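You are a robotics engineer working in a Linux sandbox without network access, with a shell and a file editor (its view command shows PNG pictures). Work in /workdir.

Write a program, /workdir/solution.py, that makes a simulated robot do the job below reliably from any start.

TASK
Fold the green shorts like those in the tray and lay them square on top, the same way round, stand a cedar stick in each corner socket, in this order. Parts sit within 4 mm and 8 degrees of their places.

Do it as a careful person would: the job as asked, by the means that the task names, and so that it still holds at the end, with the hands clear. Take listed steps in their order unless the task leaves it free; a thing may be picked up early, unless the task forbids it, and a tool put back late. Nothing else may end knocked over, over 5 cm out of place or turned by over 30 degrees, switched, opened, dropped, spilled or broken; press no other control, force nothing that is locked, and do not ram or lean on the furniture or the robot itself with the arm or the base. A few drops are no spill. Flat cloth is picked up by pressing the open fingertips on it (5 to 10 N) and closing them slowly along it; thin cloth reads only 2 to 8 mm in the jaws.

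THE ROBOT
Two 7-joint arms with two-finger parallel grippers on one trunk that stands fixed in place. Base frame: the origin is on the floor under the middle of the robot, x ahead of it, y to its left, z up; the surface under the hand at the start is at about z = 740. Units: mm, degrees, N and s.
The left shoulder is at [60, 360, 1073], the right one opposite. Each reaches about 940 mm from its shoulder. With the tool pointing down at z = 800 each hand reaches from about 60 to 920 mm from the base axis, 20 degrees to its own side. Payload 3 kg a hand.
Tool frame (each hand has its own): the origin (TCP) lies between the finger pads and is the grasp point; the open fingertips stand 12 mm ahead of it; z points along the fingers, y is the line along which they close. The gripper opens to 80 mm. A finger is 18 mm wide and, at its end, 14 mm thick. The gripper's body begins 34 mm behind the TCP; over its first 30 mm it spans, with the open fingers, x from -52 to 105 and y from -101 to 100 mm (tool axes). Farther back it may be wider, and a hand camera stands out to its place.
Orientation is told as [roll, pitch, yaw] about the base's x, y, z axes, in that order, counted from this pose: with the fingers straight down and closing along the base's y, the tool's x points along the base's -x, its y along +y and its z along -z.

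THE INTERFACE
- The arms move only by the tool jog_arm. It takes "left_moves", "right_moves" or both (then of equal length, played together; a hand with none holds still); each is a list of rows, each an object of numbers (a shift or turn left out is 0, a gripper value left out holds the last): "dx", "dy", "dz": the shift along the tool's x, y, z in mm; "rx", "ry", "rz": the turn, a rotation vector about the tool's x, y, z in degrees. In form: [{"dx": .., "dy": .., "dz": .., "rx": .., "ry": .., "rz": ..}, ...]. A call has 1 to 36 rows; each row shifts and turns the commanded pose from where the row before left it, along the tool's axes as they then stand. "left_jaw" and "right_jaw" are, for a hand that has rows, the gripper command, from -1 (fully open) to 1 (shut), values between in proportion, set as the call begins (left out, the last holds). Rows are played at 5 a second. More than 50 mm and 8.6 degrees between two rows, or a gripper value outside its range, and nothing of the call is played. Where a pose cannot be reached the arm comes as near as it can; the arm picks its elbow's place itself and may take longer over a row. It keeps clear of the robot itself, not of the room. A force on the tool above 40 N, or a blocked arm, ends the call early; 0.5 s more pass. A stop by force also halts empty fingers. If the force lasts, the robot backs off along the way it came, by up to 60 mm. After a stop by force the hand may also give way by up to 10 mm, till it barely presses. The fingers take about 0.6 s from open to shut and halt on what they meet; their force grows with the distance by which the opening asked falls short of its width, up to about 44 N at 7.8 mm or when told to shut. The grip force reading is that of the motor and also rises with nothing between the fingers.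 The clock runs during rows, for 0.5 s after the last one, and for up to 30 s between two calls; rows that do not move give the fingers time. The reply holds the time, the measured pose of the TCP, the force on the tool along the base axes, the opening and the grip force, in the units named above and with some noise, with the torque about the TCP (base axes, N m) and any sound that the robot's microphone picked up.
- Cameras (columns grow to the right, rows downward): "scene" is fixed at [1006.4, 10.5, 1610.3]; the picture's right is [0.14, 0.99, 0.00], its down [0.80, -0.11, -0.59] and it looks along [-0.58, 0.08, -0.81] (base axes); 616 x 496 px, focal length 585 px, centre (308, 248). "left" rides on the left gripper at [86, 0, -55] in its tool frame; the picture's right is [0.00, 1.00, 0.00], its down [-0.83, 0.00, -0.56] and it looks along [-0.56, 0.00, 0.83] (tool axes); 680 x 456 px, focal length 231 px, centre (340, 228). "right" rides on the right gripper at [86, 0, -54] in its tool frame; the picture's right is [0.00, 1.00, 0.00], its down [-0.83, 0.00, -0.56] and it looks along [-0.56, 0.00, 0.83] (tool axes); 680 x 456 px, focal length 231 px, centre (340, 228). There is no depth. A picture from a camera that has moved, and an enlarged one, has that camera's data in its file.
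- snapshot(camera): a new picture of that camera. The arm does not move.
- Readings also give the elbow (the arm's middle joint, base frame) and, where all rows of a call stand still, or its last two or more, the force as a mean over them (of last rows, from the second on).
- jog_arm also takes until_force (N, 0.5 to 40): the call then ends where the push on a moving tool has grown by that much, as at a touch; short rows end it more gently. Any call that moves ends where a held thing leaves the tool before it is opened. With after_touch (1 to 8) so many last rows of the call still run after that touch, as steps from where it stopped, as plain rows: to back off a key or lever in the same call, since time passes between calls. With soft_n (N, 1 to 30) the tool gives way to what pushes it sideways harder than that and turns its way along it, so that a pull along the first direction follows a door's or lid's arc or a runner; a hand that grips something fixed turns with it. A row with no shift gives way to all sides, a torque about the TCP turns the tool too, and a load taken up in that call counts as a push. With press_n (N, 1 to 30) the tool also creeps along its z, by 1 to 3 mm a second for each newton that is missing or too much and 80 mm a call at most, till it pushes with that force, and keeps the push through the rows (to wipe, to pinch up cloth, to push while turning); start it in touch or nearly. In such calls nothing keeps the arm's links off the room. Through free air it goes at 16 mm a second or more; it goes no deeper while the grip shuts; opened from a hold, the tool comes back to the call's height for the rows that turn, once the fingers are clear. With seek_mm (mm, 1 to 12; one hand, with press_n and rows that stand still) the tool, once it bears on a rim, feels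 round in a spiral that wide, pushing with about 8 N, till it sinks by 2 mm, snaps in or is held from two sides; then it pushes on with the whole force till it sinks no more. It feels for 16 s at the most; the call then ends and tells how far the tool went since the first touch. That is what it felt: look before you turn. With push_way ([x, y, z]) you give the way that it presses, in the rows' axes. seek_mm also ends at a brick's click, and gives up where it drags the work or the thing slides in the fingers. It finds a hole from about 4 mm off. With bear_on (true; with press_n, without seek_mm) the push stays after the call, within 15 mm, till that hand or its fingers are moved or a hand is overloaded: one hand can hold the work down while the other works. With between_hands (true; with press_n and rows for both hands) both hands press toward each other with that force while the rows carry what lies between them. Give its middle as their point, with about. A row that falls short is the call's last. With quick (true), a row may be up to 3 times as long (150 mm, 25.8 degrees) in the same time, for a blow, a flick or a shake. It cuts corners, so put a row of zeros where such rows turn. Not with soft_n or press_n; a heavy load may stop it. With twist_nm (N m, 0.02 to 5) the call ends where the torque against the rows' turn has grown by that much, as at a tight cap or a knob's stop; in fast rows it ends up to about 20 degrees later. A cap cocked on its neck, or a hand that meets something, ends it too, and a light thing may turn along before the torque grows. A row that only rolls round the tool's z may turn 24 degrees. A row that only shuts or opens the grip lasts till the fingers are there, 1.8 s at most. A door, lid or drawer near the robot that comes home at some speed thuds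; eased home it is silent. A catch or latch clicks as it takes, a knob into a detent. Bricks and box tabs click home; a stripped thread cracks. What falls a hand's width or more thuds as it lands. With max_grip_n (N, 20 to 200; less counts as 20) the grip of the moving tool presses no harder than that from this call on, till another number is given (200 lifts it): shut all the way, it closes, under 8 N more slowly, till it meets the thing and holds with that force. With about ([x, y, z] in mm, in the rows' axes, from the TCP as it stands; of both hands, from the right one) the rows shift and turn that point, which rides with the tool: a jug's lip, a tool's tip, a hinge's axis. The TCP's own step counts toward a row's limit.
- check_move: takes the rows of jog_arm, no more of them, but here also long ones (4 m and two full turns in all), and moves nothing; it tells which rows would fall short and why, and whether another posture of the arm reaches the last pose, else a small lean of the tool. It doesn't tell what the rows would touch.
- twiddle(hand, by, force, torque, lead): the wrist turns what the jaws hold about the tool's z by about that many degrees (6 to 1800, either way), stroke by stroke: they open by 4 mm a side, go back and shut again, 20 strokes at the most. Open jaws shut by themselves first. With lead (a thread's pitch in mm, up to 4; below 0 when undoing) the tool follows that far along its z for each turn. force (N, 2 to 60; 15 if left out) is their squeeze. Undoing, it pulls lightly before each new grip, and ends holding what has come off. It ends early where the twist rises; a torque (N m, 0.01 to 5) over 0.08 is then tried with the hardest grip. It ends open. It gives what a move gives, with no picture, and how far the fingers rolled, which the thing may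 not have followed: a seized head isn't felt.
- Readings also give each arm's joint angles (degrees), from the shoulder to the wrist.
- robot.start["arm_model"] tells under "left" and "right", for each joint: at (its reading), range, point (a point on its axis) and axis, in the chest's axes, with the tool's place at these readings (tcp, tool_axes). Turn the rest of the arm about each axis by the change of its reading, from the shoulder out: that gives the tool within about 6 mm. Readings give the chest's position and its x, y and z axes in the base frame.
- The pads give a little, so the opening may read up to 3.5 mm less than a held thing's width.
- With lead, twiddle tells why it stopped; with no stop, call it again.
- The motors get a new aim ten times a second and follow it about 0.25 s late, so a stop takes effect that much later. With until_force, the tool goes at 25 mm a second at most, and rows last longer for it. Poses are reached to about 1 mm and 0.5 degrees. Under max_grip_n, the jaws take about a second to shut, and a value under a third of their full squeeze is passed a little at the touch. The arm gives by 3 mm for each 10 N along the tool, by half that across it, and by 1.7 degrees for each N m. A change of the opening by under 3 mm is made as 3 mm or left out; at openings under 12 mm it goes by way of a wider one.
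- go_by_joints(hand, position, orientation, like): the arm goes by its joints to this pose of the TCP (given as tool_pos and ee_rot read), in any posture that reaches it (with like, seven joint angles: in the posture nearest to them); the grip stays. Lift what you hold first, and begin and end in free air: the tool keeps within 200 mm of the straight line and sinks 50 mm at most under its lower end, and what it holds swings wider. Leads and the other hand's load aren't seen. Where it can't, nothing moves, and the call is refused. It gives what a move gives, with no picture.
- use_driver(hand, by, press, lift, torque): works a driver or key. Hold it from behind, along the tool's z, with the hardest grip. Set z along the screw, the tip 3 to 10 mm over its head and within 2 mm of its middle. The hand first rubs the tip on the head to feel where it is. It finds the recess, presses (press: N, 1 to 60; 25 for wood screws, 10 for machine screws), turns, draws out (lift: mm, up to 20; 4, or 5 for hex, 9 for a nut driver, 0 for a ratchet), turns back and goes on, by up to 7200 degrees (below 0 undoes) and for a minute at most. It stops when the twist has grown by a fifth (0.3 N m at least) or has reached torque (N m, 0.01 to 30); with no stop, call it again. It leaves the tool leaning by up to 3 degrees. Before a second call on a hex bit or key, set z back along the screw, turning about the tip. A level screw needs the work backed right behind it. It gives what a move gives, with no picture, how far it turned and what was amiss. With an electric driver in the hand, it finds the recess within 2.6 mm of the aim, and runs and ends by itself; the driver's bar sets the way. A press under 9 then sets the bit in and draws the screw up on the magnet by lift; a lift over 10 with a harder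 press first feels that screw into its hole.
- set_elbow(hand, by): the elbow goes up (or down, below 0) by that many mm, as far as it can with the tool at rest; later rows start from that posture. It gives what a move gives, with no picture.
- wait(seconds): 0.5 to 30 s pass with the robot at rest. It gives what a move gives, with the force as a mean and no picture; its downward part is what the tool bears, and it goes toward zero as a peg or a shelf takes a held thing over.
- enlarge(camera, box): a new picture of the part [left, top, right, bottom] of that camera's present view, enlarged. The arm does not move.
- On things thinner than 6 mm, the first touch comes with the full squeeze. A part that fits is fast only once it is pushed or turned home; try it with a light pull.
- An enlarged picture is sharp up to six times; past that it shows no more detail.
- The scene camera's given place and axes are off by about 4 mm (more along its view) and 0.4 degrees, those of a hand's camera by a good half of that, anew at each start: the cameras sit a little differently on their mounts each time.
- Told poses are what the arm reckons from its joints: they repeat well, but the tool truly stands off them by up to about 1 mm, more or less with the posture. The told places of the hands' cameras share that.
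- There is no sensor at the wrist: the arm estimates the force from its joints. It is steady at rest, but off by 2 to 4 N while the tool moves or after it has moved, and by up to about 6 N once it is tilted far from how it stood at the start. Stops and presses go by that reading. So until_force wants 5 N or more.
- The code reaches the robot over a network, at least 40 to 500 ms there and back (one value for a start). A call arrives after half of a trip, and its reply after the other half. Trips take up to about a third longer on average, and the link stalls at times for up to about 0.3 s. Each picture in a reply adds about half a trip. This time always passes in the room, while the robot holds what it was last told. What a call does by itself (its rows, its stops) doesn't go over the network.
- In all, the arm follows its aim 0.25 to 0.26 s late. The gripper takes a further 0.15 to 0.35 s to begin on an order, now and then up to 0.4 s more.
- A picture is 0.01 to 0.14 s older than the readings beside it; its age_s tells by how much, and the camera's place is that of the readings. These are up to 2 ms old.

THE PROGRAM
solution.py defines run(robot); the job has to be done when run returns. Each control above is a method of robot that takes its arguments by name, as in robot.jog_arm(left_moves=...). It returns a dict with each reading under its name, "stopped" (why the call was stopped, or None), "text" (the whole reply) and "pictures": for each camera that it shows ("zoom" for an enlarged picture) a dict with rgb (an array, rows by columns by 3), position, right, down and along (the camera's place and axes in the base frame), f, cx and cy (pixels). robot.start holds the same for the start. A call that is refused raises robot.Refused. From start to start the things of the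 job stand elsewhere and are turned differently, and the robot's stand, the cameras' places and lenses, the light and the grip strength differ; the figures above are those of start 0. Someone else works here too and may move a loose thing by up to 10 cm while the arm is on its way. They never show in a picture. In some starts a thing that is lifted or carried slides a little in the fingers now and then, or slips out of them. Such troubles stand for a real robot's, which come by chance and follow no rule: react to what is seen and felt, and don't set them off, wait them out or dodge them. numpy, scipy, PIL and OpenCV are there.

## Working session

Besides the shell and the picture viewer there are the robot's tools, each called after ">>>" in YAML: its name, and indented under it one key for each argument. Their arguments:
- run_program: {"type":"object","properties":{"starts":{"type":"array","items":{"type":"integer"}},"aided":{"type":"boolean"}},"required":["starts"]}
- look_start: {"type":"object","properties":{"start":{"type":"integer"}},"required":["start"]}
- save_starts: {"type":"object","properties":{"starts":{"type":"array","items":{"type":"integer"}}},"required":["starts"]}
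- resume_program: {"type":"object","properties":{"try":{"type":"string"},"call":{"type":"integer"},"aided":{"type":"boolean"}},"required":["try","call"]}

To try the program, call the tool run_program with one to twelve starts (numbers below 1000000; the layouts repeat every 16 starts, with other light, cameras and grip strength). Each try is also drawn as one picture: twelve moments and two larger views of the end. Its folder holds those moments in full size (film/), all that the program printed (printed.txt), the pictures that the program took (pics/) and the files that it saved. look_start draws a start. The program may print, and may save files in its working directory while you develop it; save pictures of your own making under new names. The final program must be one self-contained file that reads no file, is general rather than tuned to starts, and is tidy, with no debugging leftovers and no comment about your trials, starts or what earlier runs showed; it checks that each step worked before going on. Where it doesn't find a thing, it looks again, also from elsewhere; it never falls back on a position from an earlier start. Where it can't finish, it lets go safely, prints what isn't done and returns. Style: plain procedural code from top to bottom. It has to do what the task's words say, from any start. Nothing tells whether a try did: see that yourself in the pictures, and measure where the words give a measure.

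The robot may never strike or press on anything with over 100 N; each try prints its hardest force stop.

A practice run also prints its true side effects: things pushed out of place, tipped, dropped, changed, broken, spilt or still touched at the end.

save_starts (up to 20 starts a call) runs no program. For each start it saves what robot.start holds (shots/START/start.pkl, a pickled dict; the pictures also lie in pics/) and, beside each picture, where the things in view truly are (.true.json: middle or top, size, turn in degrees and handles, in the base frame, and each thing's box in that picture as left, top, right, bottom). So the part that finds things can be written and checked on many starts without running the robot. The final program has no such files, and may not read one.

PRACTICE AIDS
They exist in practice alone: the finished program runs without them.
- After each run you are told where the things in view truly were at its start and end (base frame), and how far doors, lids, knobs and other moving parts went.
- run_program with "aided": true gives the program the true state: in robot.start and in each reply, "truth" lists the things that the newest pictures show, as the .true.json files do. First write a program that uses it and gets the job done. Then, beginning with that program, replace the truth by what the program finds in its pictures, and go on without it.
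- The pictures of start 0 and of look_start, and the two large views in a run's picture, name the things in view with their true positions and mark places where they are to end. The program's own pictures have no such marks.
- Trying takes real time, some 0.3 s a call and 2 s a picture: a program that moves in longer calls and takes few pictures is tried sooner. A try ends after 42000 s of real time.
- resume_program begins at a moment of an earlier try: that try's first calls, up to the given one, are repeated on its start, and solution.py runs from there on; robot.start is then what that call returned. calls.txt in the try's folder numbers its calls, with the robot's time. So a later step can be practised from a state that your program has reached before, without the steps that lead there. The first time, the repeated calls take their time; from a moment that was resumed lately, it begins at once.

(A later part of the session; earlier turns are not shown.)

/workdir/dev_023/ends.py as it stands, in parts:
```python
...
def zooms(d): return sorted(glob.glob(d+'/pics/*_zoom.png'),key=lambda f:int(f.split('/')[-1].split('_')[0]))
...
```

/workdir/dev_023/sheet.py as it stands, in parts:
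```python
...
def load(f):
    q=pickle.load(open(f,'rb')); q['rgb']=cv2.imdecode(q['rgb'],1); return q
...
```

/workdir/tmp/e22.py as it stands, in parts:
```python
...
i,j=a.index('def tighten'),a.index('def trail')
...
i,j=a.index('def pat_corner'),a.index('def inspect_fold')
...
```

```bash
cd /workdir && head -c 900 runs/024_start320/calls.txt; echo; for s in 320 329; do echo == $s; grep -c . runs/024_start$s/calls.txt; grep -n -i -E "stopp|block|overload|above" runs/024_start$s/calls.txt | cut -c1-260 | head; done; for d in runs/024_start*; do echo "$d: $(grep -c 'started again' $d/printed.txt) restarts; other: $(grep -v 'started again' $d/printed.txt | tr '\n' '|') slips: $(grep -c -i slip $d/printed.txt)"; done; f=$(ls shots/*/pics/*scene*.true.json | head -1); python - "$f" <<'E'
import json,sys
d=json.load(open(sys.argv[1]))
for t in (d if isinstance(d,list) else d.get('things',d)):
    print(json.dumps(t)[:420])
E
cat dev/ends.py
```

```text
1 2.8 s jog_arm
2 3.0 s snapshot
3 9.8 s jog_arm
4 10.0 s enlarge
5 15.9 s jog_arm
6 16.1 s snapshot
7 18.9 s jog_arm
8 19.1 s enlarge
9 21.5 s jog_arm
10 22.9 s jog_arm
11 24.9 s jog_arm
12 28.4 s jog_arm
13 31.0 s jog_arm
14 32.3 s jog_arm
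15 33.8 s jog_arm
16 37.3 s jog_arm
17 37.5 s snapshot
18 40.3 s jog_arm
19 40.5 s enlarge
20 44.6 s jog_arm
21 46.1 s jog_arm
22 47.9 s jog_arm
23 52.0 s jog_arm
24 54.5 s jog_arm
25 55.8 s jog_arm
26 57.3 s jog_arm
27 60.5 s jog_arm
28 60.7 s snapshot
29 63.5 s jog_arm
30 63.6 s enlarge
31 66.4 s jog_arm
32 67.9 s jog_arm
33 69.7 s jog_arm
34 73.7 s jog_arm
35 76.1 s jog_arm
36 77.3 s jog_arm
37 78.8 s jog_arm
38 82.3 s jog_arm
39 82.4 s snapshot
40 85.7 s jog_arm
41 85.8 s enlarge
42 88.7 s jog_arm
43 90.1 s jog_arm
44 91.4 s jog_arm
45 95.9 s jog_arm
46 98.5 s jog_arm
47 99.8 s jog_arm
48 101.2 s jog_arm
49 104.7 s jog_arm
50 104.8 s snapshot
51 
== 320
1033
== 329
1065
runs/024_start320: 9 restarts; other:  slips: 0
runs/024_start321: 3 restarts; other:  slips: 1
runs/024_start322: 0 restarts; other:  slips: 0
runs/024_start323: 1 restarts; other:  slips: 0
runs/024_start324: 0 restarts; other:  slips: 0
runs/024_start325: 0 restarts; other:  slips: 0
runs/024_start326: 2 restarts; other:  slips: 1
runs/024_start327: 0 restarts; other:  slips: 0
runs/024_start329: 9 restarts; other:  slips: 0
runs/024_start331: 0 restarts; other:  slips: 0
runs/024_start332: 0 restarts; other:  slips: 0
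runs/024_start334: 0 restarts; other:  slips: 0
{"name": "green shorts", "centre": [628.0, 281.0, 765.0], "corners": [[813.0, 278.0, 751.0], [543.0, 430.0, 745.0], [467.0, 193.0, 742.0], [788.0, 203.0, 764.0]], "top_z": 818.0, "own_corners": [[675.0, 215.0, 741.0], [645.0, 353.0, 741.0], [623.0, 319.0, 773.0], [645.0, 284.0, 750.0]], "lies_open": 0.25, "neck": [637.0, 391.0, 751.0], "box": [354, 276, 524, 476]}
{"name": "cedar stick", "centre": [456.0, -48.0, 771.0], "size": [28.0, 28.0, 62.0], "yaw": -107.0, "tilt": 0, "foot_top_z": [740.0, 802.0], "box": [215, 263, 239, 297]}
{"name": "cedar stick", "centre": [465.0, -102.0, 771.0], "size": [28.0, 28.0, 62.0], "yaw": -147.0, "tilt": 0, "foot_top_z": [740.0, 802.0], "box": [182, 269, 209, 307]}
{"name": "cedar stick", "centre": [451.0, 175.0, 771.0], "size": [28.0, 28.0, 62.0], "yaw": 14.0, "tilt": 0, "foot_top_z": [740.0, 802.0], "box": [345, 245, 368, 281]}
{"name": "cedar stick", "centre": [491.0, -277.0, 771.0], "size": [28.0, 28.0, 62.0], "yaw": 28.0, "tilt": 0, "foot_top_z": [740.0, 802.0], "box": [71, 295, 104, 333]}
{"name": "folded blue shorts", "centre": [736.0, -148.0, 770.0], "size": [317.0, 278.0, 16.0], "yaw": -89.0, "tilt": 0, "foot_top_z": [762.0, 778.0], "box": [55, 355, 284, 496]}
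{"name": "folded beige shorts", "centre": [720.0, -159.0, 754.0], "size": [317.0, 278.0, 16.0], "yaw": -91.0, "tilt": 0, "foot_top_z": [743.0, 764.0]}
{"name": "storage tray", "centre": [735.0, -150.0, 758.0], "size": [350.0, 400.0, 36.0], "yaw": -90.0, "tilt": 0, "foot_top_z": [740.0, 776.0], "box": [33, 315, 296, 496]}
# usage: ends.py out cols px rundirs : overhead view of the end state with the blue outline (cyan) and the pile's box (white)
import sys,glob,json,cv2,numpy as np
sys.path.insert(0,'/workdir/dev'); sys.path.insert(0,'/workdir')
from sheet import sheet
import final_022 as s
def pic(f):
    j=json.load(open(f[:-4]+'.json')); p={k:(np.array(v) if isinstance(v,list) else v) for k,v in j.items()}
    p['rgb']=np.ascontiguousarray(cv2.imread(f)[...,::-1]); return p
def zooms(d): return sorted(glob.glob(d+'/pics/*_zoom.png'),key=lambda f:int(f.split('/')[-1].split('_')[0]))
if __name__=='__main__':
  px=int(sys.argv[3]); R=225; items=[]
  for d in sys.argv[4:]:
    z=zooms(d); a,b=pic(z[0]),pic(z[-1])
    c0=s.on_level(a,np.array([340,228.]),778)[:2]
    B=s.pile_in(a,c0,300); c=s.middle_of(B); cell=2*R/px
    im=np.ascontiguousarray(s.overhead(b,790,c,R,cell)[0][:px,:px]); P=s.cloth_in(b,c,260,790)
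    m=np.zeros((px,px),np.uint8); ij=((B-c+R)/cell).astype(int); m[ij[:,0],ij[:,1]]=1; m=cv2.morphologyEx(m,cv2.MORPH_CLOSE,np.ones((5,5)))
    cv2.drawContours(im,cv2.findContours(m,0,2)[0],-1,(0,255,255),1)
    print(d[-3:],'blue',np.ptp(B,axis=0),'green',np.ptp(P,axis=0),'beyond -x,-y',(B.min(0)-P.min(0)).round(),'+x,+y',(P.max(0)-B.max(0)).round(),'out',s.KDTree(B).query(P)[0].max().round(),'bare',s.KDTree(P).query(B)[0].max().round())
    items.append((im,d.split('start')[-1]))
  sheet(sys.argv[1],int(sys.argv[2]),px,items,0.7)
```

View /workdir/runs/024_start334/film.png

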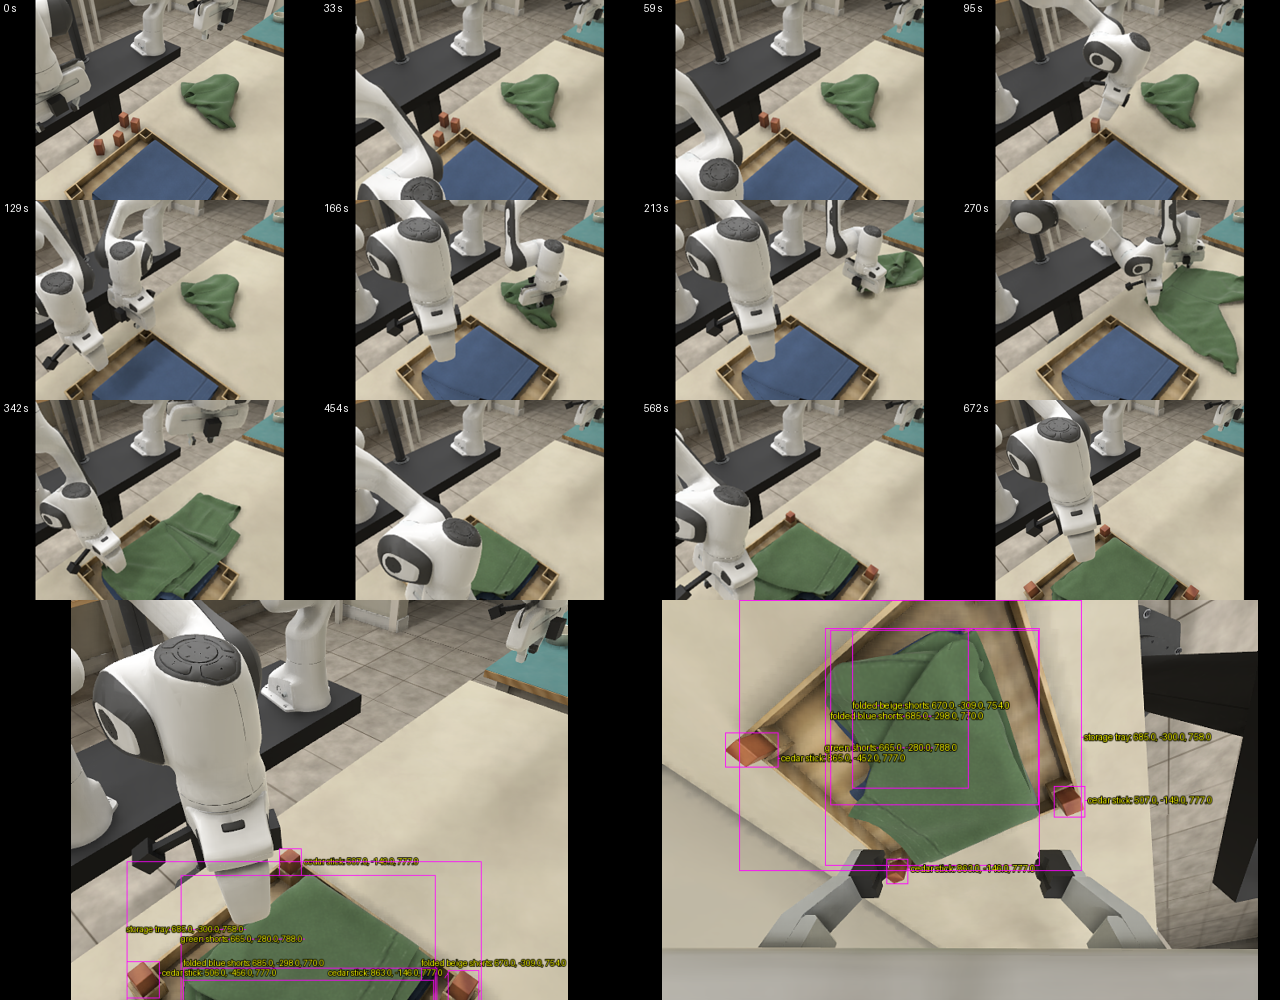

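```bash
cd /workdir && python - <<'E'
import sys,glob,cv2,numpy as np
sys.path.insert(0,'dev')
from ends import zooms
rows=[]
for s in (332,334,320):
    d=f'runs/024_start{s}'
    z=zooms(d)
    sc=sorted(glob.glob(d+'/film/*.png'))
    a=cv2.imread(z[-1]); b=cv2.imread(sc[-1]); c=cv2.imread(sc[-2])
    h=456
    ims=[cv2.resize(i,(int(i.shape[1]*h/i.shape[0]),h)) for i in (a,b,c)]
    r=np.hstack(ims); cv2.putText(r,str(s),(5,25),0,0.9,(0,255,255),2); rows.append(r)
w=min(r.shape[1] for r in rows)
cv2.imwrite('tmp/c.png',np.vstack([r[:,:w] for r in rows]))
E
```

```text
(no output)
```

View /workdir/tmp/c.png

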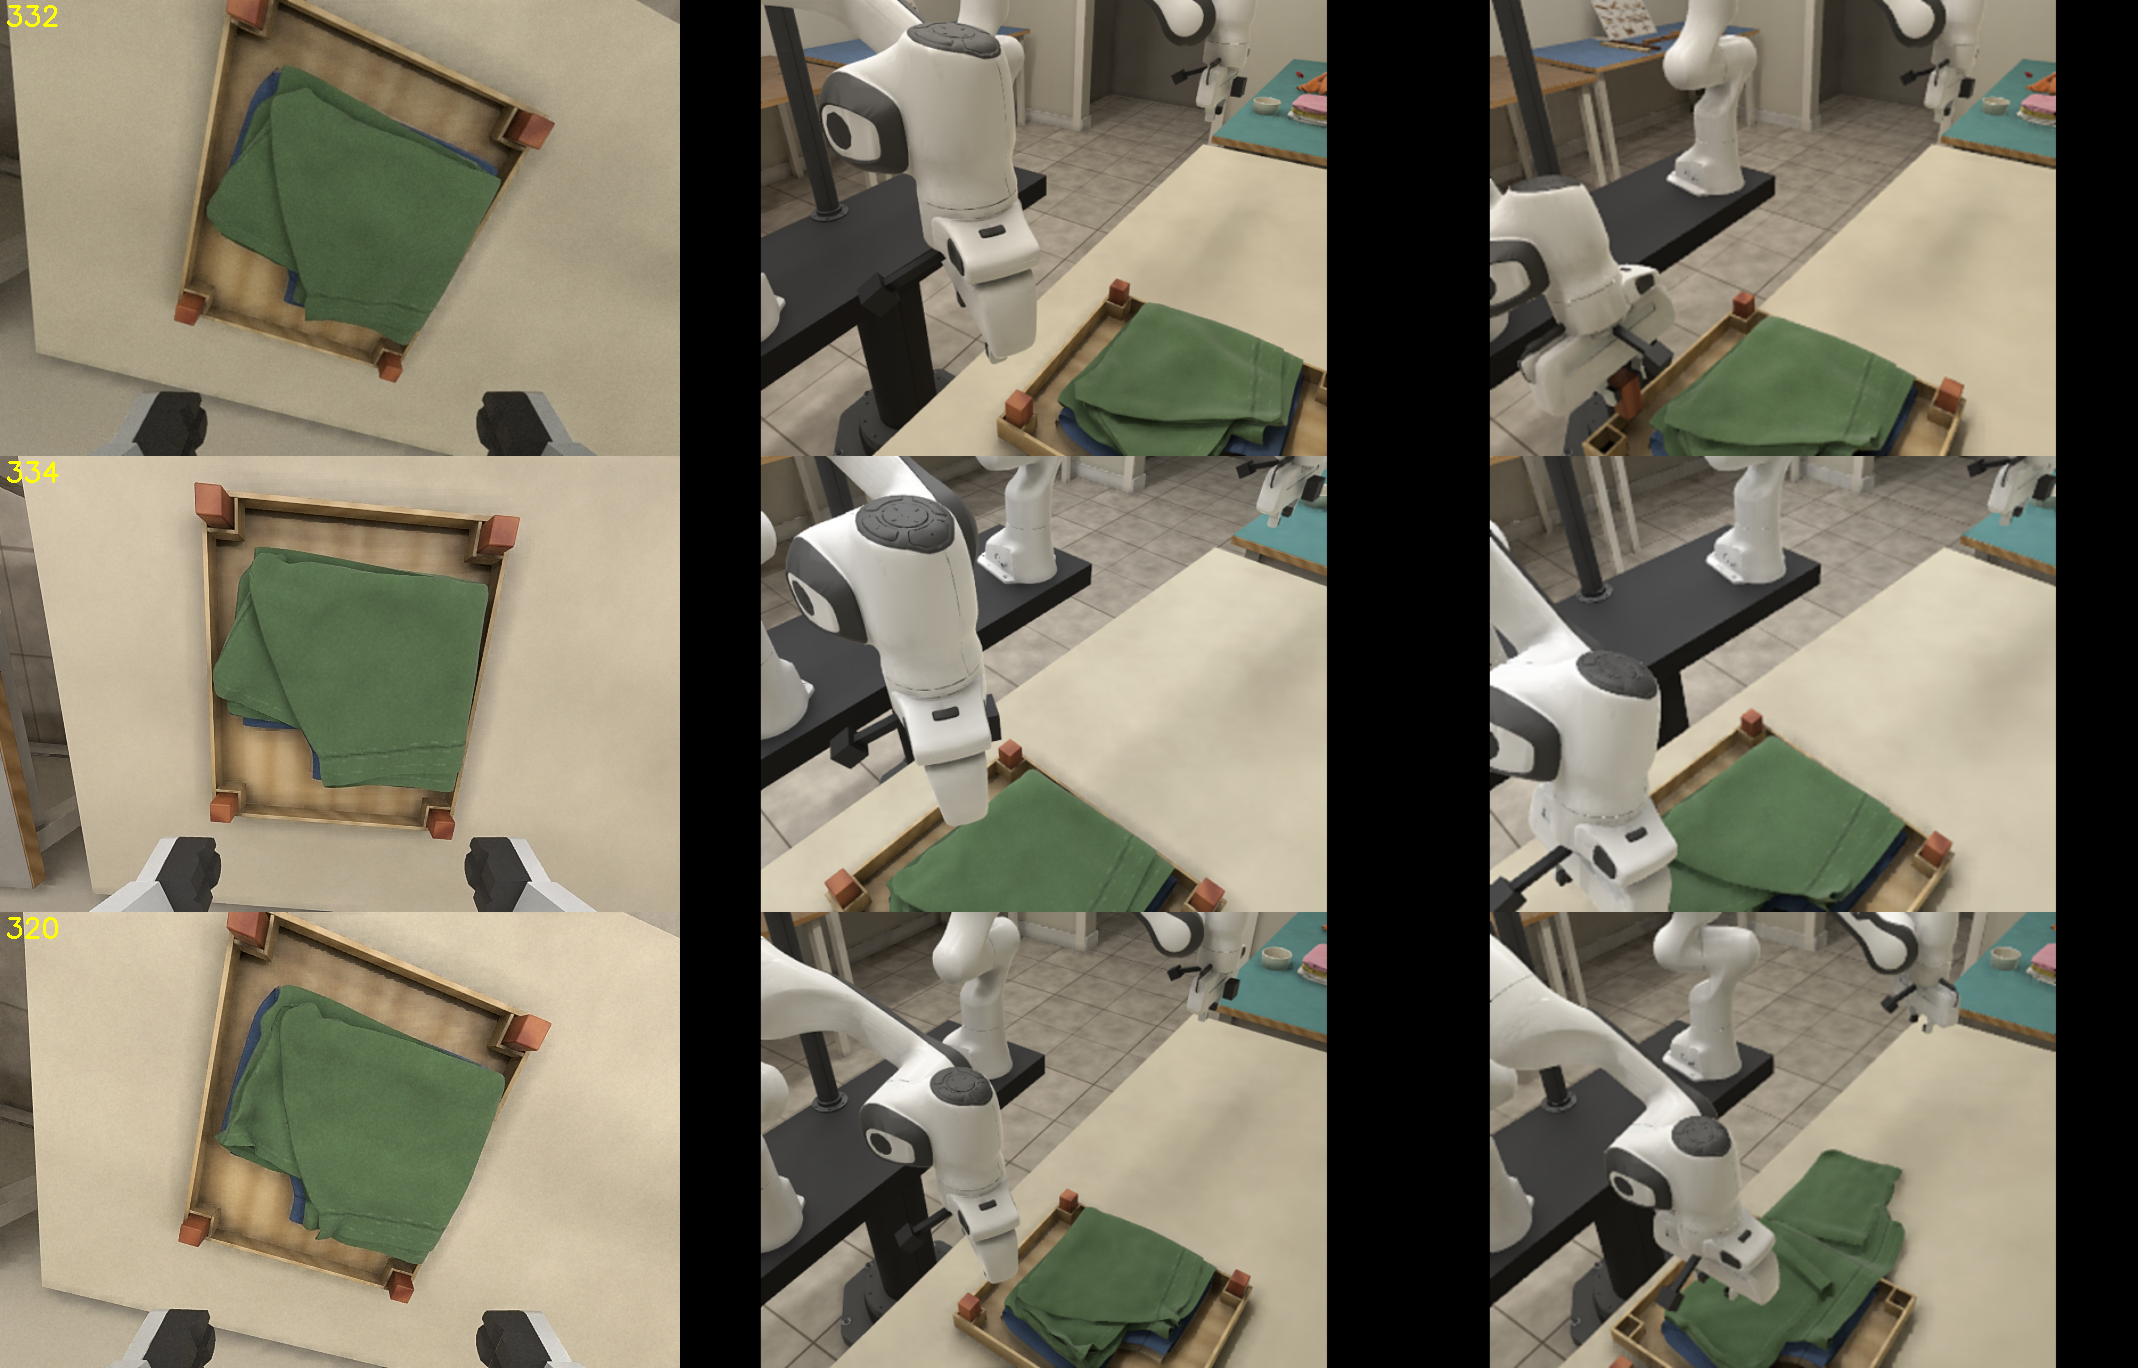

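```bash
cd /workdir && python -m py_compile solution.py && echo compiles; grep -n -E "open\(|truth|imwrite|np\.save|pickle|\.load|debug|trial|TODO" solution.py; grep -n -E "^import|^from|print\(" solution.py; sed -n '/^def run/,$p' solution.py; grep -n -B22 -A14 "do not lie square" solution.py
```

```text
compiles
7:import numpy as np
8:import cv2
9:from scipy import ndimage
10:from scipy.optimize import least_squares, minimize
11:from scipy.spatial import KDTree
12:from scipy.spatial.transform import Rotation
1173:            print('The fold has to be started again:', trouble)
1197:        print('Stopped:', trouble)
1200:        print('Not done: the shorts do not lie neatly folded on the pile.')
1202:        print('Not done:', len(empty), 'of the sockets have no stick.')
def run(robot):
    state.update({'robot': robot, 'reply': robot.start, 'yaw': {'left': -70.0, 'right': 70.0},
                  'camera ahead': dict.fromkeys(HANDS, 0.0), 'missed grasps': []})
    folded, empty = False, SOCKETS
    try:
        home, edge = survey()
        place = np.minimum(WORK_PLACE, [edge + 386, np.inf, np.inf])
        row = np.array([[max(edge + 60, place[0] - 125) + 70 * step, min(home[1], place[1]) - 222] for step in (3, 2, 1, 0)])
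        clear_sticks_away(home, edge, row)
        tray = bring_tray(home, place, NEAR_ENOUGH)[0]
        folded = fold_shorts(tray, edge)
        if folded:
            tray, empty = fill_sockets(tray, edge, row)
        empty = empty_sockets(*bring_tray(tray, home, 2.5, by_sticks=not len(empty)))
    except (RuntimeError, robot.Refused) as trouble:
        print('Stopped:', trouble)
    travel({**to_rest('left'), **to_rest('right')})
    if not folded:
        print('Not done: the shorts do not lie neatly folded on the pile.')
    if len(empty):
        print('Not done:', len(empty), 'of the sockets have no stick.')
1128-    need(travel({'right': [raised(pats[0], 90)]}, right_jaw=jaw(30)), 'a hand cannot get to the pile')
1129-    for p in pats:
1130-        move({'right': [np.r_[pose_of('right')[:2], raised(p, 48)[2:]], raised(p, 48), p]}, step=35)
1131-
1132-
1133-def inspect_fold(outline):
1134-    """Checks that the folded shorts cover the pile's outline closely and that their top is smooth."""
1135-    pile = middle_of(outline)
1136-    look_from_above('right', pile, 460)
1137-    picture = close_up('right', [*pile, PILE_TOP + 12], 230)
1138-    points = cloth_in(picture, pile, 260, PILE_TOP + 12)
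1139-    need(len(points) > 1000, 'the shorts are not on the pile')
1140-    beyond = np.array([outline.min(axis=0) - points.min(axis=0), points.max(axis=0) - outline.max(axis=0)])
1141-    apart = max(KDTree(outline).query(points)[0].max(), KDTree(points).query(outline)[0].max())
1142-    colours, _, places = overhead(picture, PILE_TOP + 17, pile, 150)
1143-    x, y = np.moveaxis(places - pile, -1, 0)
1144-    top = (np.abs(x + 20) < 85) & (y < 135) & (y > 0.42 * x - 25)
1145-    band = (x > 65) & (np.abs(y - 85) < 50) & ndimage.binary_erosion(green(colours), iterations=4, border_value=1)
1146-    light = np.log(colours[..., 1] + 4.0)
1147-    creases = ndimage.gaussian_gradient_magnitude(light, 1.2)[top] > 0.03
1148-    kinks = np.abs(ndimage.gaussian_filter(light, 1.2, order=(0, 1)))[band] > 0.02
1149-    leeway = 0 if state['reply']['clock'] < FOLDING_TIME / 2 else 3.5
1150:    need(-14 <= beyond.min() and (beyond <= MOST_OVERHANG + leeway).all() and apart < 32, 'the shorts do not lie square on the pile')
1151-    need(outline[:, 0].max() - end_of(points, 0, pile[1] + 30, pile[1] + 135) < 11 + 2 * leeway, 'the waistband falls short of the edge')
1152-    need(end_of(points, 0, pile[1] - 110, pile[1] + 130, -1) - points[:, 0].min() < 15, 'a corner of the shorts sticks out')
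1153-    need((np.abs(beyond.sum(axis=0) - 13) <= 23).all(), 'the shorts are not folded to the size of the others')
1154-    need(creases.mean() < 0.025 and kinks.sum() < 110, 'the shorts do not lie smooth')
1155-
1156-
1157-def fold_shorts(tray, edge):
1158-    """Folds the shorts onto the pile, starting again whenever a step has not worked. True once they lie neatly."""
1159-    for _ in range(30):
1160-        try:
1161-            points = open_legs(spread_shorts(tray, edge), edge)
1162-            tray, picture = find_tray(tray)
1163-            outline = pile_in(picture, tray[:2], 260)
1164-            need(len(outline) > 5000, 'the pile is not to be seen')
```

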